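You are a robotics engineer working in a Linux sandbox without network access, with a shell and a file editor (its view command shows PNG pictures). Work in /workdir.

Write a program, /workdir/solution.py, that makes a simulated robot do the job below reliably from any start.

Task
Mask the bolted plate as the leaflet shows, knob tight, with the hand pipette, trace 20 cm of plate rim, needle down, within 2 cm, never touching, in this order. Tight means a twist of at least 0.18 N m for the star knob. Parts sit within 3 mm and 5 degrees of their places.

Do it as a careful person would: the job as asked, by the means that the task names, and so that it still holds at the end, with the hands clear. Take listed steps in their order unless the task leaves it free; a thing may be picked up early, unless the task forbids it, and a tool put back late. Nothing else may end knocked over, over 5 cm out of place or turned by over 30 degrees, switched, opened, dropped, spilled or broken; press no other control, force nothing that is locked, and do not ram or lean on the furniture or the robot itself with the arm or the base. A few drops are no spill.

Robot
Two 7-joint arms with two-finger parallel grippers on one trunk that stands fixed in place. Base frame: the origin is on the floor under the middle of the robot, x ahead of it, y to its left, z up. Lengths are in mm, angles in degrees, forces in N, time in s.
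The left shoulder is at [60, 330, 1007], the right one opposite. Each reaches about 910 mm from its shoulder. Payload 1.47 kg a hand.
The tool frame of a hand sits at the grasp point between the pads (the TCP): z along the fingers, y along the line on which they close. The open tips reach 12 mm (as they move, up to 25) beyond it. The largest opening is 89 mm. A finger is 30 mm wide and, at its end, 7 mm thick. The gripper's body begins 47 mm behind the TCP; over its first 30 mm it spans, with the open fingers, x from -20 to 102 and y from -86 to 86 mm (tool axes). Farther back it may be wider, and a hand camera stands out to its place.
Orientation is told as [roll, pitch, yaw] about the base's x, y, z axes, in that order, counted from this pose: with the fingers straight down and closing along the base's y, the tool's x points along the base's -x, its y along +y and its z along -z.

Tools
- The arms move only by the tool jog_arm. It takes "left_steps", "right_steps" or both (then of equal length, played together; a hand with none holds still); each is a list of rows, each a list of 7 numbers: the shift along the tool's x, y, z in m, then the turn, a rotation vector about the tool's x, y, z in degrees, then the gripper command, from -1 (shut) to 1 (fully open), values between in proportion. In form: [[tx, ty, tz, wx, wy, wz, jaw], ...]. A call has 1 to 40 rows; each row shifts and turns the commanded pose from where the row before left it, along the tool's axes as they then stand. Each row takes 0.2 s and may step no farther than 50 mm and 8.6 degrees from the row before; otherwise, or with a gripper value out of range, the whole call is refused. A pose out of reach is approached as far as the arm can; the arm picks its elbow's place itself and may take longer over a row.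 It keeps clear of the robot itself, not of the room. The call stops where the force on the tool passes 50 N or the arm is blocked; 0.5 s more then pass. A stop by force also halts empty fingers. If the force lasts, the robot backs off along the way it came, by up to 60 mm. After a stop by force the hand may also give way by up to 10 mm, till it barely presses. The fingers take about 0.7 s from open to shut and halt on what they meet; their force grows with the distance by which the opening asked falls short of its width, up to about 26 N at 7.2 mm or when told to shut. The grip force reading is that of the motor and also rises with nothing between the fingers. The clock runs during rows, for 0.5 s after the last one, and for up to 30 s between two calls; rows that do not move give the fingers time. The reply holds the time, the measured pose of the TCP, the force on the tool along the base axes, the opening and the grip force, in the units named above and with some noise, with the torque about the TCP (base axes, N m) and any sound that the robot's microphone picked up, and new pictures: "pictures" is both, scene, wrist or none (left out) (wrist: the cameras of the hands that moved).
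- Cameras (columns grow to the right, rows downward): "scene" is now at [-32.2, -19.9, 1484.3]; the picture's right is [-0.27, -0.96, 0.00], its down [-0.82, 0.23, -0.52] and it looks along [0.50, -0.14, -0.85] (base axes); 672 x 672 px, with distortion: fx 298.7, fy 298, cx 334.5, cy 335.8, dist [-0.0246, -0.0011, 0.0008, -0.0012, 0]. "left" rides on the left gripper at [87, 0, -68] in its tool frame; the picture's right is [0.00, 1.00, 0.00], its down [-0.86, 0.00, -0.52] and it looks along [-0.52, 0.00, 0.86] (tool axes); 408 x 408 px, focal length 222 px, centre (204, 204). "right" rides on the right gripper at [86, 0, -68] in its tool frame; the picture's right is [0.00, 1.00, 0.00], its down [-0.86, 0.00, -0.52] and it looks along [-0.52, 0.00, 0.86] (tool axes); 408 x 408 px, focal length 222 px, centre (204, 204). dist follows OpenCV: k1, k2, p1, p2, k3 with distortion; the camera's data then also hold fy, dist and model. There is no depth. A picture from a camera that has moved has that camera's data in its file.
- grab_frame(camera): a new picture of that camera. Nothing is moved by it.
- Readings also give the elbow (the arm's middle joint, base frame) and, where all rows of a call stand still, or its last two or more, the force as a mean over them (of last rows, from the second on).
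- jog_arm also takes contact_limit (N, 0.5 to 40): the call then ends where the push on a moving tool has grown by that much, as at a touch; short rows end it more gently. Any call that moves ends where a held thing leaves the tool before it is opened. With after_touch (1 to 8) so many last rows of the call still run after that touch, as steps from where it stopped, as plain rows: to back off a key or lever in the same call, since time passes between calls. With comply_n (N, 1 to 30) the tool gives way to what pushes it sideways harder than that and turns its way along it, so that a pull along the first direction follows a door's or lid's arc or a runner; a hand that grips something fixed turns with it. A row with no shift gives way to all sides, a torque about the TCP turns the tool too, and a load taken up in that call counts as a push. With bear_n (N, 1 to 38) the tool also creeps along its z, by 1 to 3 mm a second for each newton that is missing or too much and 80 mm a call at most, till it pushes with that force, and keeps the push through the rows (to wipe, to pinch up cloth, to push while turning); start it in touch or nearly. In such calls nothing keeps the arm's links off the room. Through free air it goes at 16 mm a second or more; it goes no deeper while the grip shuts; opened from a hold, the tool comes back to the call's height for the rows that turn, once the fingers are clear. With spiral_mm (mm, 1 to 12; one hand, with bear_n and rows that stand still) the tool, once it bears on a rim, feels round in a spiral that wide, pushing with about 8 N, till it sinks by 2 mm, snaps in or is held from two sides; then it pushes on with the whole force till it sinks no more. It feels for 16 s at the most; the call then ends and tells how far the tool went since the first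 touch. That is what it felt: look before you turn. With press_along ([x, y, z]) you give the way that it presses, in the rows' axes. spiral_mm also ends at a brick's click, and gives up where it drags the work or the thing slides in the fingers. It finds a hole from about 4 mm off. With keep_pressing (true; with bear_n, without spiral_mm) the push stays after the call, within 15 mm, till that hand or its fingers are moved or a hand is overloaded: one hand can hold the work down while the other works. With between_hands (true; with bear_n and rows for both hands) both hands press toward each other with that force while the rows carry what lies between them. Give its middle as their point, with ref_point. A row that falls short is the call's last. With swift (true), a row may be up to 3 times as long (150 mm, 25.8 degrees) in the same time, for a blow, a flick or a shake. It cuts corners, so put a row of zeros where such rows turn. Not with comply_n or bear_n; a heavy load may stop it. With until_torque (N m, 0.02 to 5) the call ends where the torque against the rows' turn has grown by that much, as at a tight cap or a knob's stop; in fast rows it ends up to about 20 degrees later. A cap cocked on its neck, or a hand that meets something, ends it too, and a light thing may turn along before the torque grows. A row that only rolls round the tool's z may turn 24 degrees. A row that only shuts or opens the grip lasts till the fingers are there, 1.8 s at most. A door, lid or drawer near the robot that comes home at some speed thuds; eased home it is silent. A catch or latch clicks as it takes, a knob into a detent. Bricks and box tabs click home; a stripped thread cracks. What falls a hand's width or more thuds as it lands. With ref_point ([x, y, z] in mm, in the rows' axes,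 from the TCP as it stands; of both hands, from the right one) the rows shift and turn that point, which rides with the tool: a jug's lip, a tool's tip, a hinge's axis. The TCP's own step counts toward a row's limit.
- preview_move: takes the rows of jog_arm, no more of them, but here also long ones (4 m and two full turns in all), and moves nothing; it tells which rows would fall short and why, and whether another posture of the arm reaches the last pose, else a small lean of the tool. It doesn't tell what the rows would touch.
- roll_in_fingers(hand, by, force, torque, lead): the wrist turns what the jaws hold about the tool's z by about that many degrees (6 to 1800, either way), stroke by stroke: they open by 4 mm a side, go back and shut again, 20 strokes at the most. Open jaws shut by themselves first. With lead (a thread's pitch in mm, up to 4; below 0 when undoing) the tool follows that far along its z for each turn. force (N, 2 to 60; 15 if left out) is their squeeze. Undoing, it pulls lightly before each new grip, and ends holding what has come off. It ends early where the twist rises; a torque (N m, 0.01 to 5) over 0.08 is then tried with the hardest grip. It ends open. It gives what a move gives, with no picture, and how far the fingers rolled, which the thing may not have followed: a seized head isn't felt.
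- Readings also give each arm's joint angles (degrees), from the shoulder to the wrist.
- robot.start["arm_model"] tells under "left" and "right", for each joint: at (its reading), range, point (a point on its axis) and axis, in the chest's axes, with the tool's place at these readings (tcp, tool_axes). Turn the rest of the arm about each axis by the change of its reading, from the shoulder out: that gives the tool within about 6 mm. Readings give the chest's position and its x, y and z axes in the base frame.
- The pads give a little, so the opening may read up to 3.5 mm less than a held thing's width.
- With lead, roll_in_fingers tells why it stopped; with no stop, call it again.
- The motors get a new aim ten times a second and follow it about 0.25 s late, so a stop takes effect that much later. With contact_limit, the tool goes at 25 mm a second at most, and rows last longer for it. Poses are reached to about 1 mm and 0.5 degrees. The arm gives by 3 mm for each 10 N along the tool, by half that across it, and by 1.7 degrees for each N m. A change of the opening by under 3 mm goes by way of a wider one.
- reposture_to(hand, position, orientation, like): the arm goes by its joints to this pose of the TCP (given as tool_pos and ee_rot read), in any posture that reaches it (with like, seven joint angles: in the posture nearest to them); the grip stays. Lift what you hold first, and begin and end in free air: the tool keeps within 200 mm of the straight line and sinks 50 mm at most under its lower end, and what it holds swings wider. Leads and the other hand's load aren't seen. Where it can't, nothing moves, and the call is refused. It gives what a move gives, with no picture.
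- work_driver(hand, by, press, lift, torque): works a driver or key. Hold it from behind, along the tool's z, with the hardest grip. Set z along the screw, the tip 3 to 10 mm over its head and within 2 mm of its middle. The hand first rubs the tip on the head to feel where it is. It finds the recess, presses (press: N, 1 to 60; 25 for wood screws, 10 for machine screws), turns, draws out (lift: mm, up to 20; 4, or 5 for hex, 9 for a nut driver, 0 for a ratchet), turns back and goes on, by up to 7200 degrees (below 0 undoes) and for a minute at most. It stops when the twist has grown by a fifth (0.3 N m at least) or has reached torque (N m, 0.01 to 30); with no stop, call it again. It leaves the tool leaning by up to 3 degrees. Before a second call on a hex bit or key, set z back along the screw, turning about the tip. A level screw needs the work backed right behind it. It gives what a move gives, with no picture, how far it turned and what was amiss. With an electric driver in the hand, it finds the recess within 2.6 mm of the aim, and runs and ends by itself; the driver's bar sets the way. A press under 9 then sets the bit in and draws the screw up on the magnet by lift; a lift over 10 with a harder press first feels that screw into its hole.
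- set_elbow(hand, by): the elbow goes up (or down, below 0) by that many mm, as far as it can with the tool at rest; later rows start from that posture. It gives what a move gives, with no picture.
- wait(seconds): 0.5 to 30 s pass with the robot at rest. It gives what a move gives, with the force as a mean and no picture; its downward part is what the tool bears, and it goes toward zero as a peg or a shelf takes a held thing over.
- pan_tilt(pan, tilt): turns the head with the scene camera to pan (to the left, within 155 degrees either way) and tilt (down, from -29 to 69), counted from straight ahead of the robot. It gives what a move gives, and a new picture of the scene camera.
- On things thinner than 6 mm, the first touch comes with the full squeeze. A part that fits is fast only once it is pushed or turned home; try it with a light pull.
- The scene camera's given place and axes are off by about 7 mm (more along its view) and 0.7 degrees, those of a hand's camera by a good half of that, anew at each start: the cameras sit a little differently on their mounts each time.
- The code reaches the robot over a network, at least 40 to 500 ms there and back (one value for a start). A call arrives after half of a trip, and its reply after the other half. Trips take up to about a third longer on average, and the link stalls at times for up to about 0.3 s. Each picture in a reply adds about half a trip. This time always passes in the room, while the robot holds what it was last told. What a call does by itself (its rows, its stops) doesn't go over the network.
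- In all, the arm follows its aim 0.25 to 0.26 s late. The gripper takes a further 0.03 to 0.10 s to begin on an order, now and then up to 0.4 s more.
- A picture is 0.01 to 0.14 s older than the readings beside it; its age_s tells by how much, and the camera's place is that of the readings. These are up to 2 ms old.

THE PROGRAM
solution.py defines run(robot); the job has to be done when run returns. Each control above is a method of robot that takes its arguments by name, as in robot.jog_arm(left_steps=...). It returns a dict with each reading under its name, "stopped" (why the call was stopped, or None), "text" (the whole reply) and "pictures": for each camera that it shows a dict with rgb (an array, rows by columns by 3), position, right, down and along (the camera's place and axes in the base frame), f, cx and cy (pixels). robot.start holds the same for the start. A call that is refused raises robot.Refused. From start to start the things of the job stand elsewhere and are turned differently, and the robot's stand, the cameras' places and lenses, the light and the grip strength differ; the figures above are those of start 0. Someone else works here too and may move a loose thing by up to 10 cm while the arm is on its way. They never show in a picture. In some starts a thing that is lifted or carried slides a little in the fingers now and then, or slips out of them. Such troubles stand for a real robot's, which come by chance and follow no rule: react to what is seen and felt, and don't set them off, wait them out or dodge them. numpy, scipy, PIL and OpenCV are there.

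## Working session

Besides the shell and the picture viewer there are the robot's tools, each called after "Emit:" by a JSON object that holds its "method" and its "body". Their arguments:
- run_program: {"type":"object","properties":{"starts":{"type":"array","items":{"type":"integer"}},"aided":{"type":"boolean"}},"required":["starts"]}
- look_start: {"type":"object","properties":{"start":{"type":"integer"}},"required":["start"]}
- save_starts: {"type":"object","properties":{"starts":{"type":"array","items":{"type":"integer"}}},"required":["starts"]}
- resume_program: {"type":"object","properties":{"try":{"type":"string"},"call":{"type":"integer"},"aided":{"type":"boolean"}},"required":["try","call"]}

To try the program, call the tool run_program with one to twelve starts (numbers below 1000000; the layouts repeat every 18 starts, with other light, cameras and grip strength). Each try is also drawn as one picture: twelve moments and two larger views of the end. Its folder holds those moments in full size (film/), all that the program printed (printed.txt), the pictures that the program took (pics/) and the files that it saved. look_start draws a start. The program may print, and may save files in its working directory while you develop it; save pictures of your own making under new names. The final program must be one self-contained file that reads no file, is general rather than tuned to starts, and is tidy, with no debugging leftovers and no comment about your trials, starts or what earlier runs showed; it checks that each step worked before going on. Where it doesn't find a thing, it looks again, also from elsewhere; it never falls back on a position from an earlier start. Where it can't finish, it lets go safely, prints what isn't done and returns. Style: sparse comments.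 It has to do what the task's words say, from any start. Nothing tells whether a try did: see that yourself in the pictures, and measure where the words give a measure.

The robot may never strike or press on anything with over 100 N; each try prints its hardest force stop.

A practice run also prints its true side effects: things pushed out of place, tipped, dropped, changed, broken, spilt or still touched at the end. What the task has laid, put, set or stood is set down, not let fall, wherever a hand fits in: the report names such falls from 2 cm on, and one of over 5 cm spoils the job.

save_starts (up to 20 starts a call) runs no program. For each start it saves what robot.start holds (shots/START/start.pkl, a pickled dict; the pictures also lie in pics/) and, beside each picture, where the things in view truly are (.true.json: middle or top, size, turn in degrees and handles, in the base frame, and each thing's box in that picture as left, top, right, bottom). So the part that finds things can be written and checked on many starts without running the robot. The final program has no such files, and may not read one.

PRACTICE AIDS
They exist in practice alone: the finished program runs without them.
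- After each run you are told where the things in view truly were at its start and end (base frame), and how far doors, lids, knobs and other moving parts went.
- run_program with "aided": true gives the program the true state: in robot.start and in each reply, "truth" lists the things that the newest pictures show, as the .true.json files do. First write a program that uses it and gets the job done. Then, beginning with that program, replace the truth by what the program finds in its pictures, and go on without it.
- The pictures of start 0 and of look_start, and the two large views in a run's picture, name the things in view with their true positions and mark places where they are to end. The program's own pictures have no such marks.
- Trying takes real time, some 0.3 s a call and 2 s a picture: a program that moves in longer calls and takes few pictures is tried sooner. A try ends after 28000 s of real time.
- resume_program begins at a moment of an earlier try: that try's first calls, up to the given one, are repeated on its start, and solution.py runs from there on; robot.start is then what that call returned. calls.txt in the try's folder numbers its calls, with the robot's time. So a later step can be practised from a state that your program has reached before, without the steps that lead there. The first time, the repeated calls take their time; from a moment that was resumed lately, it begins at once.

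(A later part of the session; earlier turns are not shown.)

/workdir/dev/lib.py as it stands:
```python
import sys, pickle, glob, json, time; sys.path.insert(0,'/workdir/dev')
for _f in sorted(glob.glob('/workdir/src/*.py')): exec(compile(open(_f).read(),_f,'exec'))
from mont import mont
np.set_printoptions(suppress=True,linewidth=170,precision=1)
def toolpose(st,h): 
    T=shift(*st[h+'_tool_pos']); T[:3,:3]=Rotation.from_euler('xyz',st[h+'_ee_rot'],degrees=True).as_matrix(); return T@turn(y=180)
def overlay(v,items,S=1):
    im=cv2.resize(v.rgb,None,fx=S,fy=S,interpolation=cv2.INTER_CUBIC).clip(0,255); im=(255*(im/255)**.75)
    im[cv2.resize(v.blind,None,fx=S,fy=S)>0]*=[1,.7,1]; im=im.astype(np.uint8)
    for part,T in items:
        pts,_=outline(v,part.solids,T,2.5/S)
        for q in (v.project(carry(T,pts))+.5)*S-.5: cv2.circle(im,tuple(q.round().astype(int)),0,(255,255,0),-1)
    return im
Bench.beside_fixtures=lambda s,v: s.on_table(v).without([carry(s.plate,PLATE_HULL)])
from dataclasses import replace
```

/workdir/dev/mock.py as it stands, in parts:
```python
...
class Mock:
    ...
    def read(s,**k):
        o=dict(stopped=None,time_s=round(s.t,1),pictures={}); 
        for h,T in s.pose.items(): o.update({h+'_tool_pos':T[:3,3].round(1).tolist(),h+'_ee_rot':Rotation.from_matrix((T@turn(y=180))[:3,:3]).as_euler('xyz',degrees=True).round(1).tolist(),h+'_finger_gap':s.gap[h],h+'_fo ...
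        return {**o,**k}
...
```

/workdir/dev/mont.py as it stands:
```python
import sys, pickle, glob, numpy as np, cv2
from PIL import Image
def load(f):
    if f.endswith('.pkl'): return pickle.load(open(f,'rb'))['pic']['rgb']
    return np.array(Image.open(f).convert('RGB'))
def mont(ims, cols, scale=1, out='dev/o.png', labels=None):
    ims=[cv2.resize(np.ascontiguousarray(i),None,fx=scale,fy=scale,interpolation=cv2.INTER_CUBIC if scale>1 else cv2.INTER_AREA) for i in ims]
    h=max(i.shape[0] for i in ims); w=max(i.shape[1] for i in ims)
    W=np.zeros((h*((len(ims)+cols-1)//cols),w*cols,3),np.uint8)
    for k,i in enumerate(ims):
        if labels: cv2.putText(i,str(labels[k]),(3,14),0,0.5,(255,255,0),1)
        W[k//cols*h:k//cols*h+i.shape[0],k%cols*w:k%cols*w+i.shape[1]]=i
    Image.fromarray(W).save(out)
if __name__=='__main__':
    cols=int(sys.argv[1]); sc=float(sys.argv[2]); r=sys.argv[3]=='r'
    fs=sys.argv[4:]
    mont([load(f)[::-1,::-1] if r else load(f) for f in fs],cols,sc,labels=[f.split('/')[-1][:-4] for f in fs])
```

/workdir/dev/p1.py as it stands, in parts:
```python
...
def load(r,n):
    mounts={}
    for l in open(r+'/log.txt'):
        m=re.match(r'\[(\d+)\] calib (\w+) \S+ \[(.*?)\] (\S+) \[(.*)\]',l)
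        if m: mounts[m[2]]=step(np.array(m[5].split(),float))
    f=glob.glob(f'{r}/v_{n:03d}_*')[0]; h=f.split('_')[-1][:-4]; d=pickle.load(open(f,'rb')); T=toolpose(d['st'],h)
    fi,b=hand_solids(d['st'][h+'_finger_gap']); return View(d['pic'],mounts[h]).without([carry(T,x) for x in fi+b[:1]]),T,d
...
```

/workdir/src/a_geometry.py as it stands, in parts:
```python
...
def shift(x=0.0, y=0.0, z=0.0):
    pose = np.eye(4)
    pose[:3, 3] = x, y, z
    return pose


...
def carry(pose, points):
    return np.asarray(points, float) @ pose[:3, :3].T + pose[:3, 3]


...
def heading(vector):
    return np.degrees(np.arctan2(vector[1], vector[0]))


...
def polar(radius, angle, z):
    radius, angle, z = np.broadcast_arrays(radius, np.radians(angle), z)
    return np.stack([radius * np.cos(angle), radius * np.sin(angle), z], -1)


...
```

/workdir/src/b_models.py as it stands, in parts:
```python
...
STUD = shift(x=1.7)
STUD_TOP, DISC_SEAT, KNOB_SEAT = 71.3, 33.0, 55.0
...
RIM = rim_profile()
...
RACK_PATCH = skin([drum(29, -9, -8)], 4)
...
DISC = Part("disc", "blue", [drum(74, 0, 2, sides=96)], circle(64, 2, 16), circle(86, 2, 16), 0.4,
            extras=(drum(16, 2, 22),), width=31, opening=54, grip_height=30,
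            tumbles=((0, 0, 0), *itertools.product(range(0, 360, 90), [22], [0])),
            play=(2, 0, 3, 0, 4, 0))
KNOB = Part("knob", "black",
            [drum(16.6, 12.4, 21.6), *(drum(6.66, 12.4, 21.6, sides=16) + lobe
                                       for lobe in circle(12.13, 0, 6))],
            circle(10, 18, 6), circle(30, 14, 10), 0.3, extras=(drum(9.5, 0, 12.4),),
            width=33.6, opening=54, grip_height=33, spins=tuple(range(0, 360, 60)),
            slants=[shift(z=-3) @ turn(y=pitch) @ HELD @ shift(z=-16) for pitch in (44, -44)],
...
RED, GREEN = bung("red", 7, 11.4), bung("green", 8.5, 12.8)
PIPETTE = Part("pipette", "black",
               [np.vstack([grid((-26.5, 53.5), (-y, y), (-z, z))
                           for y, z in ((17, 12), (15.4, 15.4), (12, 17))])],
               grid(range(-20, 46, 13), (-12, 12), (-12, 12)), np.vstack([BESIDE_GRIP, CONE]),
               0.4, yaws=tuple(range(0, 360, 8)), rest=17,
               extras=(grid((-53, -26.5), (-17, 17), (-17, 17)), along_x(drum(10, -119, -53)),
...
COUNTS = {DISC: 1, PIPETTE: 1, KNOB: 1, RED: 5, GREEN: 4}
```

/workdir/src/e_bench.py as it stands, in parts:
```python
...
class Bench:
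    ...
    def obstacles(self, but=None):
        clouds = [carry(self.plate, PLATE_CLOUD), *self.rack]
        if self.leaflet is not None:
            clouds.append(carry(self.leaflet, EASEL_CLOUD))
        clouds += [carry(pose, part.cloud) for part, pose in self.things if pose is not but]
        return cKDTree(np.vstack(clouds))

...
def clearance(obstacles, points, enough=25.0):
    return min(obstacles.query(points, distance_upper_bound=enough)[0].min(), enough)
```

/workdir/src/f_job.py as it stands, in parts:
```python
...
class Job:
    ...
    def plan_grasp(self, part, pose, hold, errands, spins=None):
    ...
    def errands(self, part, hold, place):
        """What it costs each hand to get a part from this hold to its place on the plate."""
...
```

View /workdir/dev/o.png

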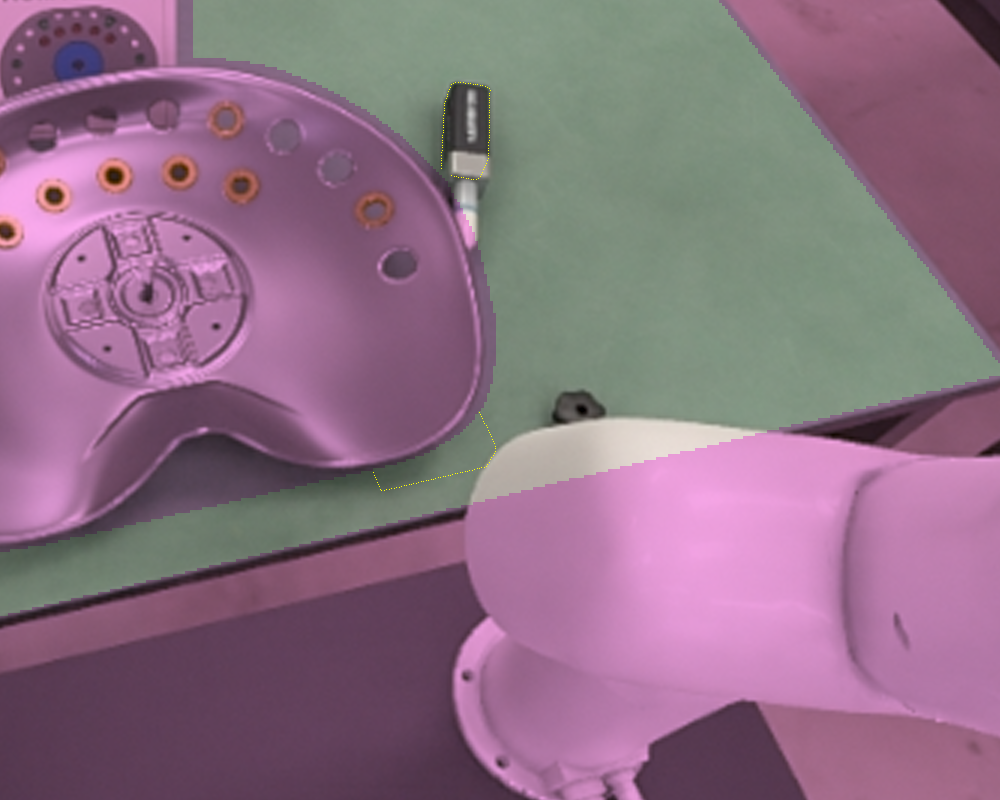

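```bash
cd /workdir && cat dev/mock.py; echo ------; cat dev/x7.py; echo -----; cat dev/x4.py; echo ----; cat dev/wrap.py; echo; cat dev/build.sh; grep -n DEV src/*.py | wc -l; ls shots/6 shots/6/pics; head -c 900 shots/6/pics/000_scene.true.json
```

```text
import sys, os; os.chdir('/workdir'); 
exec(open('/workdir/dev/lib.py').read()); exec(open('/workdir/dev/wrap.py').read())
class Mock:
    class Refused(Exception): pass
    def __init__(s,start,seed=0):
        s.rng=np.random.default_rng(seed); d=pickle.load(open(f'shots/{start%18}/start.pkl','rb')); s.d=d
        tr=json.load(open(f'shots/{start%18}/pics/000_scene.true.json'))['things']; s.things=[]; s.leaf=shift(*{3:(825,79)}.get(start%18,(660,-116)),740)
        for t in tr:
            P=shift(*t['centre'][:2],740)@turn(z=t['yaw']+90); n=t['name']
            if 'disc' in n: s.things.append([DISC,P])
            if 'knob' in n: s.things.append([KNOB,P])
            if 'bung' in n: s.things.append([RED if t['size'][0]<24.5 else GREEN,P@shift(z=16)])
            if 'pipette' in n: s.things.append([PIPETTE,P@shift(48.5,0,17)])
            if 'plate' in n: s.plate=P
            if 'rack' in n: s.rack=P
            if 'leaflet' in n: s.leaf=P@shift(x=-96)
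        dx,dy,dr=eval(os.environ.get('STAND','0,0,0')); M=shift(413+dx,-150+dy)@turn(z=dr)@shift(-413,150)
        s.plate,s.rack,s.leaf=M@s.plate,M@s.rack,M@s.leaf; s.things=[[a,M@P] for a,P in s.things]
        s.pose={h:toolpose(d,h) for h in ('left','right')}; s.gap=dict(left=89.,right=89.); s.held={}; s.t=0; s.rolled=0
        s.err={h:step(s.rng.normal(size=6)*[2,2,2,.2,.2,.2]) for h in ('left','right','scene')}
        s.start={**d,**s.read()}; s.low=99; s.hook=lambda m,h:None; s.cloud=cKDTree(np.vstack([carry(s.plate,PLATE_CLOUD)]+([carry(s.leaf,EASEL_CLOUD)] if s.leaf is not None else [])))
    def read(s,**k):
        o=dict(stopped=None,time_s=round(s.t,1),pictures={}); 
        for h,T in s.pose.items(): o.update({h+'_tool_pos':T[:3,3].round(1).tolist(),h+'_ee_rot':Rotation.from_matrix((T@turn(y=180))[:3,:3]).as_euler('xyz',degrees=True).round(1).tolist(),h+'_finger_gap':s.gap[h],h+'_force':[0,0,0],h+'_torque':[0,0,0],h+'_joint angles':[0]*7})
        return {**o,**k}
    def floor(s,part,P):
        L=inv(s.plate)@P
        if part is DISC and norm(L[:2,3])<8: return L[2,3]-DISC_SEAT,None
        if part is KNOB and norm(L[:2,3])<8: return L[2,3]-THREAD_START,None
        if part in (RED,GREEN):
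            for r in RINGS:
                q=(inv(r)@L)[:3,3]
                if norm(q[:2])<8 and abs(q[2])<20: return (q[2],'snap') if norm(q[:2])<2 else (q[2]-10,None)
        return carry(P,part.cloud)[:,2].min()-740,None
    def jog_arm(s,left_steps=None,right_steps=None,contact_limit=None,**k):
        h='left' if left_steps else 'right'; rows=left_steps or right_steps; assert len(rows)<=40
        s.t+=1
        for r in rows:
            assert norm(r[:3])<=.05 and norm(r[3:6])<=8.6 and abs(r[6])<=1,r
            s.t+=.2; s.pose[h]=T=s.pose[h]@step(np.r_[np.multiply(r[:3],1000),r[3:6]]); g=(r[6]+1)*44.5
            if h in s.held:
                th,G=s.held[h]; th[1]=T@G
                if g>th[0].width: del s.held[h]; s.gap[h]=g
                elif contact_limit:
                    z,snd=s.floor(*th)
                    if z<0 and r[2]>0: s.pose[h]=T@shift(z=z); th[1]=s.pose[h]@G; return s.read(stopped='the force on the tool changed',heard=snd)
            else:
                s.gap[h]=g
                for th in s.things:
                    G=inv(T)@th[1]
                    if g<th[0].width and abs(G[0,3])<14 and abs(G[1,3])<9 and 0<G[2,3]<45: G[1,3]=0; s.held[h]=(th,G); s.gap[h]=th[0].width
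            c=clearance(s.cloud,carry(T,hand_clouds(round(s.gap[h]))[1])); s.low=min(s.low,c)
            if s.hook(s,h): return s.read(stopped='a held thing left the tool')
        return s.read()
    def roll_in_fingers(s,hand,by,**k):
        if hand in s.held: s.knob=s.held.pop(hand)[0]
        d=min(by,2250-s.rolled); s.rolled+=d; s.pose[hand]=s.pose[hand]@shift(z=d/360*1.25); s.knob[1]=shift(z=-d/360*1.25)@s.knob[1]; s.gap[hand]=50
        return s.read(stopped='the twist at the wrist rose to the torque asked for' if d<by else None,**{'fingers rolled':d})
    def reposture_to(s,hand,position,orientation,like):
        s.pose[hand]=toolpose({hand+'_tool_pos':position,hand+'_ee_rot':orientation},hand)
        if hand in s.held: s.held[hand][0][1]=s.pose[hand]@s.held[hand][1]
        return s.read()
    def set_elbow(s,**k): return s.read()
    def wait(s,**k): return s.read()
    def pan_tilt(s,**k): return s.grab_frame('scene')
    def grab_frame(s,camera):
        p=dict(s.d['pictures'][camera])
        if camera!='scene':
            C=shift(87,0,-68); C[:3,:3]=np.transpose([[0,1,0],[-.856,0,-.517],[-.517,0,.856]]); C=s.pose[camera]@C
            p.update(position=C[:3,3],right=C[:3,0],down=C[:3,1],along=C[:3,2])
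        v=View(p,s.err[camera]); n=len(p['rgb']); im=np.full((n*2,n*2,3),(130,122,118),np.uint8)
        def fill(pts,col): cv2.fillConvexPoly(im,cv2.convexHull((((v.project(pts)+.5)*2-.5).clip(-9000,9000)*16).round().astype(np.int32)),col,shift=4)
        fill(carry(s.plate,grid(np.linspace(-215,470,20),np.linspace(-640,640,30),[0])),(90,130,105))
        if s.leaf is not None: fill(carry(s.leaf@BOARD,grid([0],(-210,210),(0,297))),(190,188,185))
        fill(carry(s.rack,grid((-72,72),(-72,72),(0,16))),(180,178,175))
        COL=dict(blue=(50,100,200),black=(35,35,38),red=(170,40,40),green=(30,140,60))
        def draw(ths):
            for part,P in ths:
                for x in part.extras: fill(carry(P,x),(200,200,200) if part is PIPETTE else COL[part.colour])
                for x in part.solids: fill(carry(P,x),COL[part.colour])
        draw([t for t in s.things if t[1][2,3]<762]); fill(carry(s.plate,rim(np.arange(0,360,5))),(140,140,142))
        for x in PLATE.solids: fill(carry(s.plate,x),(190,145,50))
        draw(sorted([t for t in s.things if t[1][2,3]>=762],key=lambda t:t[1][2,3]))
        if camera!='scene':
            for x in hand_solids(s.gap[camera])[0]: fill(carry(s.pose[camera],x),(20,20,20))
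        p['rgb']=cv2.GaussianBlur(cv2.resize(im,(n,n),interpolation=cv2.INTER_AREA),(0,0),.6)
        tr=[dict(name=a.name,centre=carry(P,_MID[a.name.split()[-1]]),tilt=0,foot_top_z=[0,0]) for a,P in s.things]
        return s.read(pictures={camera:p},truth=tr)
if __name__=='__main__':
    for st in map(int,sys.argv[1:]):
        os.chdir('/workdir'); m=Mock(st,st); D=f'/tmp/mock{st}_'+os.environ.get('STAND',''); os.makedirs(D,exist_ok=True); os.chdir(D)
        try: run(m)
        except Trouble as e: print('TROUBLE',e)
        print(st,os.environ.get('STAND',''),'lowest clearance',round(m.low,1))
------

def _run(robot):
    job = Job(robot)
    for action in (job.survey, job.trace, job.return_pipette):
        job.persevere(action, 3); note('STEP OK')
    job.finish()
-----

def _run(robot):
    job = Job(robot); rng = np.random.default_rng(int(robot.start['left_tool_pos'][0] * 10))
    pending = {}
    lift = Job.lift
    def lift2(self, arm):
        lift(self, arm)
        if arm.load in pending:
            part = arm.load; share, place = pending.pop(part); a = arm.pose
            goal = arm.plate @ place @ shift(z=80) @ inv(arm.grip)
            s0, s1 = arm.stance(a), arm.stance(goal); s = s0 + (s1 - s0) * share; s[3:] = s0[3:]
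            s[2] = max(s0[2] + 15 + 40 * share, 880 * (share > .3)); job.travel(arm, arm.pose_at(s))
            arm.opening = min(arm.gap + 25, 89); arm.jog([[1, 0, 0, 0, 0, 0]] * 4); note('DROP', part.name, share, arm.pose[:3, 3])
            arm.set_opening(0.0)
    Job.lift = lift2
    def attempt(action, part=None, share=None, place=None):
        if share is not None: pending[part] = (share, place)
        try: job.persevere(action, 4); note('STEP OK', part and part.name)
        except Trouble as e:
            note('STEP FAILED', e); job.strays.clear()
            with suppress(Trouble): job.empty_hands()
    job.survey()
    attempt(job.fit_disc, DISC)
    attempt(job.fit_knob, KNOB, rng.choice([.02, .15, .5, .8]), STUD @ shift(z=KNOB_SEAT))
    for n, share in ((0, rng.uniform(.55, .95)), (1, rng.uniform(.3, .95)), (5, rng.uniform(.55, .95))):
        part = RED if n < 5 else GREEN
        attempt(partial(job.fit_bung, part, RINGS[n]), part, share, RINGS[n])
    job.finish()
----


# ---- development wrapper ----
import pickle as _pickle, time as _time
np.set_printoptions(suppress=True, linewidth=200, precision=1)
_run = run
class _Proxy:
    def __init__(s, r): s.r = r; s.start = r.start; s.Refused = r.Refused; s.n = 0; s.st = dict(r.start); s.log = open('log.txt', 'w'); s.truth = None
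    def __getattr__(s, name):
        def f(**k):
            o = getattr(s.r, name)(**k); s.st.update(o)
            if name == 'grab_frame':
                c = k['camera']; s.truth = o.get('truth')
                _pickle.dump(dict(pic=o['pictures'][c], truth=o.get('truth'), st={a: b for a, b in s.st.items() if a not in ('pictures', 'truth', 'text')}), open(f'v_{s.n:03d}_{c}.pkl', 'wb'))
                print('PIC', s.n, c, file=s.log); s.n += 1
            else:
                h = k.get('hand') or ('left' if 'left_steps' in k else 'right')
                rows = k.get(h + '_steps', [])
                print(name, h[0], len(rows), {a: b for a, b in k.items() if 'steps' not in a and a != 'hand'} or '', 't', s.st['time_s'], s.st[h + '_tool_pos'], s.st[h + '_ee_rot'], 'F', s.st[h + '_force'], 'gap', s.st[h + '_finger_gap'], 'q', [round(q) for q in s.st[h + '_joint angles']], o.get('heard') or '', o.get('stopped') or '', file=s.log)
            s.log.flush()
            return o
        return f
def run(robot):
    global PROXY
    PROXY = _Proxy(robot); t = _time.process_time()
    try: _run(PROXY)
    except Trouble as e: print('TROUBLE', e)
    finally: print('cpu', round(_time.process_time() - t), 'sim', PROXY.st['time_s'], 'pics', PROXY.n)
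def note(*a):
    print(f"[{PROXY.n}]", *a, file=PROXY.log); PROXY.log.flush()
def _true(part, near):
    t = [t for t in PROXY.truth or [] if part.name.split()[-1] in t['name']]
    return min(t, key=lambda t: norm(t['centre'] - near)) if t else None
_MID = dict(disc=[0, 0, 11], knob=[0, 0, 11.5], bung=[0, 0, 6], pipette=[-48.5, 0, 0])
def check(tag, part, pose, *a):
    c = carry(pose, _MID[part.name.split()[-1]]); t = _true(part, c)
    note(' ', tag, part.name, c, t and f"err {c - t['centre']}", *[round(x, 1) for x in a])
def held(arm, fit):
    m = _MID[arm.load.name.split()[-1]]; c = carry(arm.pose @ arm.grip, m); t = _true(arm.load, c)
    d = difference(arm.pose @ arm.grip, fit.pose)
    if arm.load is PIPETTE and t and t['tilt'] < 30:
        e = carry(arm.plate, rim(np.arange(0, 360, 0.25), 1.3)); tip = carry(fit.pose, NEEDLE_TIP); k = norm(e - tip, axis=1).argmin()
        note('   needle', tip, 'to edge', tip - e[k], 'true foot', t['foot_top_z'][0])
    note('  gauge', d[[0, 2, 4]], round(fit.borne, 2), 'gap', arm.gap, t and f"true {(arm.pose @ arm.grip)[:3, :3].T @ (t['centre'] - c)} tilt {t['tilt']} vs {np.degrees(np.arccos(np.clip((arm.pose @ arm.grip)[2, 2 if arm.load is not PIPETTE else 0], -1, 1))):.1f}")

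cd /workdir; if [ "$1" = final ]; then cat src/*.py | grep -v "# DEV$" > solution.py; else cat src/*.py dev/wrap.py $1 > solution.py; fi; python3 -c "import solution"; rm -rf __pycache__
22
shots/6:
pics
start.pkl

shots/6/pics:
000_left.json
000_left.png
000_left.true.json
000_right.json
000_right.png
000_right.true.json
000_scene.json
000_scene.png
000_scene.true.json
{"time_s": 0.0, "things": [{"name": "masking disc", "centre": [489.0, 162.0, 751.0], "size": [148.0, 148.0, 22.0], "yaw": -102.0, "tilt": 0, "foot_top_z": [740.0, 762.0], "box": [193, 307, 247, 355]}, {"name": "star knob", "centre": [245.0, -436.0, 752.0], "size": [33.0, 39.0, 23.0], "yaw": -70.0, "tilt": 0, "foot_top_z": [740.0, 763.0], "box": [463, 348, 479, 362]}, {"name": "masking bung", "centre": [251.0, 233.0, 762.0], "size": [23.0, 23.0, 32.0], "yaw": -88.0, "tilt": 0, "foot_top_z": [746.0, 779.0], "box": [190, 415, 202, 426]}, {"name": "masking bung", "centre": [253.0, 185.0, 762.0], "size": [23.0, 23.0, 32.0], "yaw": -88.0, "tilt": 0, "foot_top_z": [746.0, 778.0], "box": [212, 409, 223, 419]}, {"name": "masking bung", "centre": [254.0, 137.0, 762.0], "size": [23.0, 23.0, 32.0], "yaw": -88.0, "tilt": 0, "foot_top_z": [746.0, 779.0], "box": [234, 403, 244, 413]}, {"name": "masking
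```

```bash
cd /workdir && cat > dev/w4.py <<'E'
import os; os.environ['OMP_NUM_THREADS']=os.environ['OPENBLAS_NUM_THREADS']='1'
src=open('/workdir/dev/mock.py').read().split("if __name__")[0]; exec(src)
def note(*a): pass
def one(st):
    m=Mock(st,st); job=Job(m); B=job.bench; B.plate=m.plate; B.leaflet=m.leaf
    for a in job.arms: a.plate=m.plate
    rng=np.random.default_rng(st); out=[]
    for part in (DISC,KNOB,PIPETTE):
        B.loose={p:[P for q,P in m.things if q is p] for p in COUNTS}
        if part is not DISC: B.loose[DISC]=[]
        if part is PIPETTE: B.loose[KNOB]=[]
        B.rack=[carry(p,RACK_PATCH) for p in B.loose[RED]+B.loose[GREEN]]
        P0=B.loose[part][0]; place={DISC:STUD@shift(z=DISC_SEAT),KNOB:STUD@shift(z=KNOB_SEAT),PIPETTE:None}[part]
        holds=eval(os.environ.get('HOLDS','part.holds'))
        E={i:job.errands(part,h,place) for i,h in enumerate(holds)}
        for k in range(24):
            P=shift(*polar(rng.uniform(50,100),k*15+rng.uniform(0,15),0))@P0; B.loose[part]=[P]
            c=carry(P,part.cloud)
            if clearance(B.obstacles(but=P),c)<3 or P[0,3]<225: continue
            L=carry(inv(m.plate),P[:3,3]); depth=RIM(heading(L))[0]-norm(L[:2])
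            best=np.inf
            for i,h in enumerate(holds):
                best=min(best,job.plan_grasp(part,P,h,E[i]).cost)
                if best<np.inf: break
            out.append((st,part.name,round(float(depth)),round(best,1),i,P[:2,3].round()))
    return out
from multiprocessing import Pool
with Pool(2) as P: R=sum(P.map(one,range(18)),[])
for n in ('disc','knob','pipette'):
    r=[x for x in R if x[1]==n]; print(n,len(r),'infeasible',sum(x[3]==np.inf for x in r),'within 25 of rim',sum(x[2]>-25 for x in r))
    for x in sorted(r,key=lambda x:x[2]):
        if x[3]==np.inf or x[2]>-10: print('   ',x)
E
time python3 dev/w4.py
```

```text
disc 420 infeasible 2 within 25 of rim 9
    (12, 'disc', -7, np.float64(10.6), 1, array([439.,  90.]))
    (6, 'disc', -5, np.float64(18.3), 1, array([496.,  64.]))
    (12, 'disc', 20, inf, 2, array([460.,  56.]))
    (12, 'disc', 20, inf, 2, array([472.,  50.]))
knob 353 infeasible 4 within 25 of rim 10
    (15, 'knob', -128, inf, 2, array([ 399., -515.]))
    (8, 'knob', -2, inf, 2, array([ 294., -369.]))
    (6, 'knob', -1, inf, 2, array([ 309., -373.]))
    (6, 'knob', 9, inf, 2, array([ 289., -355.]))
pipette 428 infeasible 40 within 25 of rim 52
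    (14, 'pipette', -16, inf, 2, array([ 384., -402.]))
    (0, 'pipette', -15, inf, 2, array([ 322., -391.]))
    (11, 'pipette', -15, inf, 2, array([ 548., -331.]))
    (15, 'pipette', -13, inf, 2, array([ 381., -399.]))
    (11, 'pipette', -12, inf, 2, array([ 545., -331.]))
    (3, 'pipette', -11, inf, 2, array([ 671., -303.]))
    (16, 'pipette', -10, inf, 2, array([ 390., -397.]))
    (5, 'pipette', -9, inf, 2, array([ 463., -385.]))
    (17, 'pipette', -8, np.float64(32.2), 1, array([ 497., -367.]))
    (0, 'pipette', -7, inf, 2, array([ 382., -393.]))
    (11, 'pipette', -6, inf, 2, array([ 423., -391.]))
    (13, 'pipette', -6, inf, 2, array([ 430., -391.]))
    (16, 'pipette', -4, inf, 2, array([ 368., -389.]))
    (5, 'pipette', -3, inf, 2, array([ 419., -390.]))
    (12, 'pipette', -3, inf, 2, array([ 429., -388.]))
    (13, 'pipette', -2, inf, 2, array([ 526., -336.]))
    (2, 'pipette', -1, inf, 2, array([ 477., -370.]))
    (2, 'pipette', -1, inf, 2, array([ 445., -382.]))
    (2, 'pipette', 0, inf, 2, array([ 508., -349.]))
    (0, 'pipette', 1, inf, 2, array([ 415., -385.]))
    (11, 'pipette', 1, inf, 2, array([ 516., -341.]))
    (12, 'pipette', 3, inf, 2, array([ 466., -371.]))
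    (11, 'pipette', 5, inf, 2, array([ 465., -369.]))
    (2, 'pipette', 6, inf, 2, array([ 443., -376.]))
    (5, 'pipette', 7, inf, 2, array([ 375., -378.]))
    (14, 'pipette', 7, inf, 2, array([ 422., -379.]))
    (0, 'pipette', 11, inf, 2, array([ 348., -370.]))
    (11, 'pipette', 12, inf, 2, array([ 436., -371.]))
    (0, 'pipette', 15, inf, 2, array([ 393., -372.]))
    (5, 'pipette', 15, inf, 2, array([ 412., -372.]))
    (13, 'pipette', 15, inf, 2, array([ 462., -360.]))
    (0, 'pipette', 16, inf, 2, array([ 438., -367.]))
    (11, 'pipette', 16, inf, 2, array([ 480., -349.]))
    (0, 'pipette', 18, inf, 2, array([ 370., -366.]))
    (13, 'pipette', 20, inf, 2, array([ 490., -339.]))
    (13, 'pipette', 25, inf, 2, array([ 422., -361.]))
    (11, 'pipette', 29, inf, 2, array([ 441., -352.]))
    (13, 'pipette', 29, inf, 2, array([ 478., -336.]))
    (5, 'pipette', 32, inf, 2, array([ 388., -355.]))
    (11, 'pipette', 40, inf, 2, array([ 498., -308.]))
    (13, 'pipette', 42, inf, 2, array([ 426., -344.]))
real	3m41.366s
user	6m43.420s
sys	0m0.562s
```

```bash
cd /workdir && cat > dev/w5.py <<'E'
import glob,pickle,numpy as np
n=0
for r in sorted(glob.glob('runs/0[0-2]*')):
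    fs=sorted(glob.glob(r+'/v_*.pkl'))
    first={}; msgs=[]; seen=False; lifted=set()
    for f in fs:
        t=pickle.load(open(f,'rb')).get('truth')
        if not t: continue
        seen=True
        for x in t:
            nm=x['name']; c=np.array(x['centre'])
            if 'bung' in nm: continue
            if nm not in first: first[nm]=(c,x['yaw'])
            elif abs(c[2]-first[nm][0][2])>4: lifted.add(nm)
            elif np.linalg.norm(c-first[nm][0])>8 and nm not in lifted:
                msgs.append(f"{nm} {first[nm][0]} {first[nm][1]} -> {c} {x['yaw']} at {f[-14:-4]}"); first[nm]=(c,x['yaw'])
    if seen: n+=1; print(r,len(fs),msgs) if msgs else None
print(n)
E
python3 dev/w5.py
```

```text
runs/010_start0 65 ['star knob [ 416. -610.  752.] -111.0 -> [ 475. -626.  752.] -117.0 at _025_right']
runs/010_start11 15 ['masking disc [617. 208. 751.] -90.0 -> [673. 266. 751.] -89.0 at v_012_left']
runs/011_start3 56 ['star knob [ 471. -553.  752.] -120.0 -> [ 546. -501.  752.] -121.0 at _016_right']
runs/012_start12 72 ['masking disc [512. 129. 751.] -91.0 -> [559. 130. 751.] -91.0 at _011_right', 'masking disc [559. 130. 751.] -91.0 -> [587. 131. 751.] -91.0 at _012_right']
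runs/012_start7 76 ['masking disc [493. 226. 751.] -77.0 -> [498. 213. 751.] -71.0 at v_013_left']
runs/012_start9 73 ['star knob [ 331. -487.  752.] -68.0 -> [ 405. -508.  752.] -68.0 at _016_right']
runs/013_start19 78 ['star knob [ 315. -593.  752.] -88.0 -> [ 316. -635.  751.] 92.0 at v_018_left']
runs/014_start22 90 ['hand pipette [ 555. -652.  757.] -72.0 -> [ 585. -562.  757.] -93.0 at _084_scene', 'leaflet [ 738. -329.  873.] -110.0 -> [ 781. -337.  873.] -99.0 at _084_scene']
runs/014_start32 87 ['star knob [ 418. -589.  752.] -117.0 -> [ 296. -537.  751.] -35.0 at _019_scene']
runs/015_start22 118 ['masking disc [615.  48. 751.] -74.0 -> [609. -18. 751.] -81.0 at _013_right', 'star knob [ 330. -646.  752.] -99.0 -> [ 345. -633.  752.] -97.0 at _025_right', 'star knob [ 345. -633.  752.] -97.0 -> [ 394. -666.  752.] -98.0 at _028_right', 'hand pipette [ 555. -652.  757.] -72.0 -> [ 556. -640.  757.] -76.0 at _101_right']
runs/015_start23 234 ['star knob [ 350. -603.  752.] -98.0 -> [ 422. -560.  751.] -49.0 at _018_right', 'hand pipette [ 348. -462.  757.] -73.0 -> [ 334. -385.  757.] 120.0 at _113_right']
runs/015_start32 116 ['star knob [ 418. -589.  752.] -117.0 -> [ 387. -614.  751.] 9.0 at _018_right', 'hand pipette [ 338. -466.  757.] -97.0 -> [ 356. -447.  757.] -50.0 at _099_right']
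runs/018_start23 222 ['star knob [ 350. -603.  752.] -98.0 -> [ 357. -595.  752.] -101.0 at _025_right', 'hand pipette [ 348. -462.  757.] -73.0 -> [ 335. -387.  757.] 73.0 at _065_right']
runs/018_start41 109 ['masking disc [571. 217. 751.] -57.0 -> [569. 105. 751.] -96.0 at v_013_left', 'star knob [ 351. -603.  752.] -98.0 -> [ 383. -552.  754.] -80.0 at _025_right', 'hand pipette [ 348. -462.  757.] -73.0 -> [ 486. -511.  757.] 28.0 at _086_right']
runs/018_start43 89 ['hand pipette [ 459. -509.  757.] -85.0 -> [ 473. -394.  757.] -71.0 at _072_right']
runs/019_start109 72 ['star knob [ 315. -593.  752.] -88.0 -> [ 308. -522.  752.] -83.0 at _016_right']
runs/020_start118 71 ['masking disc [516. 213. 751.] -100.0 -> [568. 268. 751.] -99.0 at v_011_left', 'masking disc [568. 268. 751.] -99.0 -> [580. 281. 751.] -99.0 at v_012_left']
runs/020_start205 72 ['star knob [ 416. -575.  752.] -106.0 -> [ 419. -636.  752.] -112.0 at _017_right']
runs/020_start206 70 ['masking disc [538. 194. 751.] -92.0 -> [501. 108. 751.] -93.0 at v_011_left']
runs/021_start302 121 ['hand pipette [ 338. -466.  757.] -97.0 -> [ 342. -503.  757.] 122.0 at _104_right']
runs/021_start303 109 ['star knob [ 394. -583.  752.] -64.0 -> [ 277. -610.  751.] 83.0 at _025_right']
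runs/021_start304 158 ['masking disc [533. 208. 751.] -113.0 -> [553. 115. 751.] -111.0 at v_013_left', 'star knob [ 274. -557.  752.] -96.0 -> [ 375. -547.  751.] -118.0 at _025_right']
runs/021_start306 103 ['masking disc [495. 219. 751.] -85.0 -> [496. 211. 751.] -88.0 at v_013_left', 'hand pipette [ 343. -444.  757.] -90.0 -> [ 347. -472.  757.] -162.0 at _086_right']
runs/022_start312 95 ['star knob [ 245. -436.  752.] -70.0 -> [ 269. -520.  754.] -152.0 at _019_right']
runs/022_start313 101 ['star knob [ 416. -575.  752.] -106.0 -> [ 486. -608.  752.] -101.0 at _016_right']
runs/023_start311 39 ['star knob [ 351. -603.  752.] -98.0 -> [ 342. -551.  751.] -107.0 at _018_right']
runs/023_start322 27 ['star knob [ 274. -557.  752.] -96.0 -> [ 228. -603.  754.] -129.0 at _018_right']
runs/025_start314 35 ['masking disc [538. 194. 751.] -92.0 -> [482. 193. 751.] -93.0 at v_011_left']
runs/025_start325 34 ['star knob [ 315. -593.  752.] -88.0 -> [ 655. -448.  751.] 35.0 at _018_right']
runs/025_start326 34 ['star knob [ 395. -565.  752.] -96.0 -> [ 367. -460.  751.] 176.0 at _018_right']
runs/027_start401 70 ['star knob [ 350. -603.  752.] -98.0 -> [ 432. -601.  752.] -92.0 at _016_right']
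runs/028_start409 76 ['leaflet [ 705. -176.  873.] -80.0 -> [ 713. -171.  873.] -78.0 at _073_right']
runs/029_start409 29 ['leaflet [ 705. -176.  873.] -80.0 -> [ 713. -169.  873.] -79.0 at _026_right']
133
```

```bash
cd /workdir && grep -n -A40 'PIC 11 ' runs/029_start409/log.txt | cut -c1-200 | head -70; python3 - <<'E'
import glob,pickle
for f in sorted(glob.glob('/workdir/runs/029_start409/v_*.pkl')):
    t=pickle.load(open(f,'rb')).get('truth') or []
    print(f[-15:-4],[(x['centre'],x['yaw']) for x in t if 'leaflet' in x['name']])
E
```

```text
38:PIC 11 scene
39-reposture_to l 0 {'position': [220.90000000000003, 671.9, 1080.0], 'orientation': [2.5444437451708134e-14, -1.2722218725854067e-14, -115.14786654585114], 'like': [-64.85213345414883, 0, 0, 110, 0, 
40-jog_arm l 20  t 127.8 [276.0, 181.9, 912.6] [-0.1, 0.3, 145.4] F [0.3, 1.1, -0.1] gap 88.9 q [-4, -49, 36, 159, 29, 67, -25]  
41-PIC 12 left
42-set_elbow l 0 {'by': 150} t 143.2 [276.2, 182.0, 912.5] [0.0, 0.2, 145.5] F [-0.4, -0.2, 0.2] gap 88.9 q [12, -43, 21, 160, 16, 62, -14]  
43-jog_arm l 20  t 148.1 [218.6, 674.2, 1077.6] [0.2, -0.1, -115.0] F [0.1, 0.0, 0.3] gap 88.9 q [-41, -21, -20, 118, -7, 82, 6]  
44-jog_arm r 10  t 150.9 [279.9, -485.1, 911.2] [-0.1, -0.1, 145.1] F [0.0, 0.2, 0.0] gap 88.6 q [-33, -38, -2, 159, -1, 59, 1]  
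45-PIC 13 right
46-jog_arm r 10  t 161.8 [222.5, -673.7, 1079.3] [0.1, -0.1, 114.8] F [0.2, -0.1, -0.8] gap 88.6 q [-47, -20, -15, 118, -5, 82, 5]  
47-jog_arm l 20  t 166.6 [507.2, 198.4, 910.7] [-0.2, -0.2, 163.7] F [-0.8, 0.2, 0.2] gap 88.9 q [0, 3, 17, 123, -1, 54, 1]  
48-PIC 14 left
49-jog_arm l 20  t 189.7 [222.9, 675.1, 1076.2] [0.4, -0.1, -115.1] F [0.1, 0.6, -0.2] gap 88.9 q [-42, -20, -19, 118, -6, 81, 6]  
50-jog_arm r 13  t 193.3 [508.1, -502.4, 906.4] [0.1, -0.1, 159.6] F [0.7, -0.7, 0.1] gap 88.6 q [-24, 6, 3, 120, 0, 54, 0]  
51-PIC 15 right
52-[16] plan pipette right 10.0 [ 489.7 -419.1  756.4] [443.8 -12.4 775.4  18.8  11.5  43.8]
53-jog_arm r 10  t 202.9 [504.1, -440.3, 829.2] [-22.0, 0.1, -148.6] F [0.1, -0.1, -0.4] gap 50.0 q [-32, 21, 13, 113, 10, 64, -57]  
54-PIC 16 right
55-[17]   seen pipette [ 448.7 -443.6  756.4] err [ 0.7 -1.6 -0.6] 10.1
56-jog_arm r 2  t 209.7 [503.8, -438.5, 817.9] [-22.0, 0.1, -148.6] F [-0.8, 0.1, 0.5] gap 50.0 q [-32, 22, 13, 113, 10, 62, -57]  
57-jog_arm r 10 {'contact_limit': 6} t 212.4 [493.6, -424.9, 773.8] [-22.0, 0.1, -148.6] F [0.1, 0.4, 0.6] gap 50.0 q [-31, 25, 13, 118, 11, 55, -57]  
58-PIC 17 right
59-[18]   close pipette [ 448.9 -443.8  756.4] err [ 0.9 -1.8 -0.6] 82.4 0.5 -0.1 6.8
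60-jog_arm r 1  t 214.6 [494.1, -425.1, 775.6] [-21.9, 0.2, -148.1] F [-1.1, 1.1, 4.0] gap 39.0 q [-31, 25, 13, 118, 10, 55, -57]  
61-jog_arm r 1  t 216.0 [494.2, -425.1, 775.6] [-21.8, 0.2, -148.1] F [-1.9, -0.4, 5.3] gap 39.0 q [-31, 25, 13, 118, 10, 55, -57]  
62-jog_arm r 7  t 218.4 [496.3, -430.0, 827.4] [-21.9, 0.0, -148.4] F [-1.6, -0.5, -3.5] gap 35.6 q [-31, 20, 13, 116, 11, 63, -56]  
63-PIC 18 right
64-[19]   gauge [ 0.  -5.2  0.3] 0.44 gap 35.6 true [-0.  -0.6 -5.1] tilt 90 vs 90.0
65-[19] trace 1.2670748001149987 [array([ 590.2, -231.7,  842.1]), array([531.9,  37.1, 830.8])] [63, 121]
66-jog_arm r 18  t 231.4 [577.0, -249.6, 1034.7] [-101.3, 89.4, 135.1] F [0.0, 1.0, -3.3] gap 35.6 q [-32, 3, 16, 135, 103, 78, -139]  
67-PIC 19 right
68-[20]    needle [ 589.1 -232.2  884.2] to edge [ 3.6 -6.2 50.3] true foot 884.0
69-[20]   gauge [0.5 0.7 0.6] 0.73 gap 35.6 true [ 0.2 -1.  -0.2] tilt 1 vs 0.3
70-jog_arm r 9  t 239.2 [588.1, -220.7, 993.9] [-153.7, 89.1, 101.9] F [0.3, -0.5, -2.8] gap 35.6 q [-33, 22, 19, 119, 86, 86, -139]  
71-PIC 20 right
72-[21]    needle [ 595.2 -198.9  843.7] to edge [ 7.4 -1.   6.8] true foot 844.0
73-[21]   gauge [ 0.   1.  -0.3] 0.75 gap 35.6 true [ 0.3  1.2 -1.1] tilt 1 vs 0.1
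74-jog_arm r 5  t 246.0 [588.6, -179.1, 998.9] [-132.6, 89.2, 130.4] F [-0.5, 1.0, -3.5] gap 35.6 q [-29, 26, 21, 113, 82, 86, -136]  
75-PIC 21 right
76-[22]    needle [ 592.5 -157.4  848.3] to edge [ 4.9 -0.   8.6] true foot 849.0
77-[22]   gauge [-0.3 -0.4  0.2] 0.75 gap 35.6 true [-0.6  0.7 -2. ] tilt 1 vs 0.1
78-jog_arm r 5  t 252.8 [590.8, -140.8, 998.2] [-140.2, 89.1, 126.1] F [-0.6, 0.0, -3.5] gap 35.6 q [-26, 28, 22, 111, 82, 84, -136]  
v_000_scene []
/v_001_left [([705.0, -176.0, 873.0], -80.0)]
/v_002_left [([705.0, -176.0, 873.0], -80.0)]
/v_003_left [([705.0, -176.0, 873.0], -80.0)]
/v_004_left [([705.0, -176.0, 873.0], -80.0)]
/v_005_left [([705.0, -176.0, 873.0], -80.0)]
v_006_right [([705.0, -176.0, 873.0], -80.0)]
v_007_right [([705.0, -176.0, 873.0], -80.0)]
v_008_right [([705.0, -176.0, 873.0], -80.0)]
v_009_right [([705.0, -176.0, 873.0], -80.0)]
v_010_right [([705.0, -176.0, 873.0], -80.0)]
v_011_scene []
/v_012_left []
v_013_right []
/v_014_left [([705.0, -176.0, 873.0], -80.0)]
v_015_right [([705.0, -176.0, 873.0], -80.0)]
v_016_right [([705.0, -176.0, 873.0], -80.0)]
v_017_right [([705.0, -176.0, 873.0], -80.0)]
v_018_right [([705.0, -176.0, 873.0], -80.0)]
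v_019_right [([705.0, -176.0, 873.0], -80.0)]
v_020_right [([705.0, -176.0, 873.0], -80.0)]
v_021_right [([705.0, -176.0, 873.0], -80.0)]
v_022_right [([705.0, -176.0, 873.0], -80.0)]
v_023_right [([705.0, -176.0, 873.0], -80.0)]
v_024_right [([705.0, -176.0, 873.0], -80.0)]
v_025_right [([705.0, -176.0, 873.0], -80.0)]
v_026_right [([713.0, -169.0, 873.0], -79.0)]
v_027_right [([713.0, -169.0, 873.0], -79.0)]
v_028_right [([713.0, -169.0, 873.0], -79.0)]
```

```bash
cd /workdir && sed -n 78,115p runs/029_start409/log.txt | cut -c1-220; python3 dev/mont.py 4 1 n runs/029_start409/v_02{3,4,5,6}_right.pkl; cp dev/o.png dev/o1.png; ls runs/029_start409/film
```

```text
jog_arm r 5  t 252.8 [590.8, -140.8, 998.2] [-140.2, 89.1, 126.1] F [-0.6, 0.0, -3.5] gap 35.6 q [-26, 28, 22, 111, 82, 84, -136]  
PIC 22 right
[23]    needle [ 593.3 -118.7  847.8] to edge [5.8 0.5 9.3] true foot 848.0
[23]   gauge [-0.2 -0.2  0.2] 0.76 gap 35.6 true [ 0.   1.4 -1.2] tilt 1 vs 0.1
jog_arm r 5  t 259.1 [591.2, -98.4, 992.1] [-131.1, 89.2, 142.2] F [0.9, -0.5, -2.6] gap 35.6 q [-22, 33, 24, 104, 78, 85, -134]  
PIC 23 right
[24]    needle [590.8 -76.3 841.8] to edge [5.9 1.6 7.4] true foot 842.0
[24]   gauge [-0.  -0.1  0.1] 0.76 gap 35.6 true [ 0.2  1.  -2. ] tilt 1 vs 0.1
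jog_arm r 5  t 265.8 [583.0, -55.4, 988.4] [-148.9, 89.2, 136.6] F [-0.5, -0.8, -2.8] gap 35.6 q [-16, 42, 25, 92, 70, 89, -129]  
PIC 24 right
[25]    needle [579.  -35.2 838. ] to edge [4.2 2.6 7.6] true foot 838.0
[25]   gauge [-0.2  0.6  0.5] 0.74 gap 35.6 true [-0.2  0.8 -1.6] tilt 1 vs 0.2
jog_arm r 5  t 271.8 [567.0, -12.5, 984.1] [-144.8, 89.1, 153.8] F [0.6, 0.1, -3.3] gap 35.6 q [-10, 51, 26, 78, 62, 96, -123]  
PIC 25 right
[26]    needle [557.6   6.4 834.4] to edge [4.1 4.2 7.9] true foot 834.0
[26]   gauge [0.5 0.3 0.5] 0.64 gap 35.6 true [ 0.1  0.5 -1.6] tilt 1 vs 0.2
jog_arm r 4  t 277.4 [545.8, 19.2, 983.6] [-130.8, 88.8, 178.8] F [1.2, -0.2, -3.4] gap 35.6 q [-4, 58, 28, 66, 57, 103, -118]  
PIC 26 right
[27]    needle [532.4  36.  833.3] to edge [ 2.8  4.3 10.9] true foot 833.0
[27]   gauge [-0.1  0.7  0.2] 0.7 gap 35.6 true [-0.4  0.2 -1.4] tilt 1 vs 0.3
jog_arm r 3  t 282.5 [545.1, 18.1, 1027.7] [-124.2, 88.9, -174.8] F [-0.3, 0.6, -4.4] gap 35.6 q [-5, 54, 29, 67, 58, 104, -115]  
[27] traced 12.832524360047959
[27] STEP OK
jog_arm r 40  t 291.9 [492.6, -426.0, 980.4] [-23.2, 0.6, -149.3] F [-0.5, -0.6, -3.2] gap 35.6 q [-20, 8, -1, 104, 15, 86, -55]  
jog_arm r 6  t 293.9 [495.0, -425.8, 833.4] [-23.2, 0.6, -149.2] F [0.4, -0.4, -1.7] gap 35.6 q [-19, 19, 0, 115, 17, 65, -60]  
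PIC 27 right
[28]   gauge [-0.7 -2.5  5.4] 0.6 gap 35.6 true [-0.5  1.6 -2.8] tilt 90 vs 89.7
jog_arm r 4  t 299.8 [489.8, -426.1, 805.5] [-21.0, 5.2, -150.9] F [-0.5, -0.8, -3.3] gap 35.6 q [-20, 18, 0, 122, 21, 55, -65]  
jog_arm r 1  t 300.7 [492.3, -425.5, 797.2] [-21.1, 5.9, -150.5] F [0.2, 0.6, -2.2] gap 35.6 q [-20, 19, 0, 122, 22, 54, -66]  
jog_arm r 17 {'contact_limit': 5} t 303.6 [491.8, -424.7, 786.7] [-21.0, 5.5, -150.5] F [0.0, 0.0, -2.9] gap 35.4 q [-18, 20, -2, 122, 23, 53, -67]  stopped in row 10 (right hand): the force on the tool changed by as muc
[28]   put [0.3 1.2 6.7]
jog_arm r 1  t 304.7 [491.7, -424.5, 787.3] [-21.0, 5.6, -150.5] F [0.9, -0.1, -0.4] gap 45.5 q [-18, 20, -2, 122, 23, 53, -67]  
jog_arm r 5  t 306.5 [496.2, -443.7, 838.5] [-20.9, 5.6, -150.6] F [-0.1, 0.4, -0.4] gap 45.5 q [-19, 16, -4, 118, 21, 61, -66]  
PIC 28 right
[29]   left pipette 0.82 [2.6 1.2 0. ]
[29] STEP OK
jog_arm r 15  t 311.5 [222.2, -675.1, 1079.6] [-0.1, -0.3, 114.8] F [0.3, -0.2, 0.0] gap 45.5 q [-39, -20, -22, 117, -7, 82, 7]  
00_0s.png
01_17s.png
02_36s.png
03_57s.png
04_75s.png
05_106s.png
06_143s.png
07_162s.png
08_215s.png
09_246s.png
10_294s.png
11_312s.png
```

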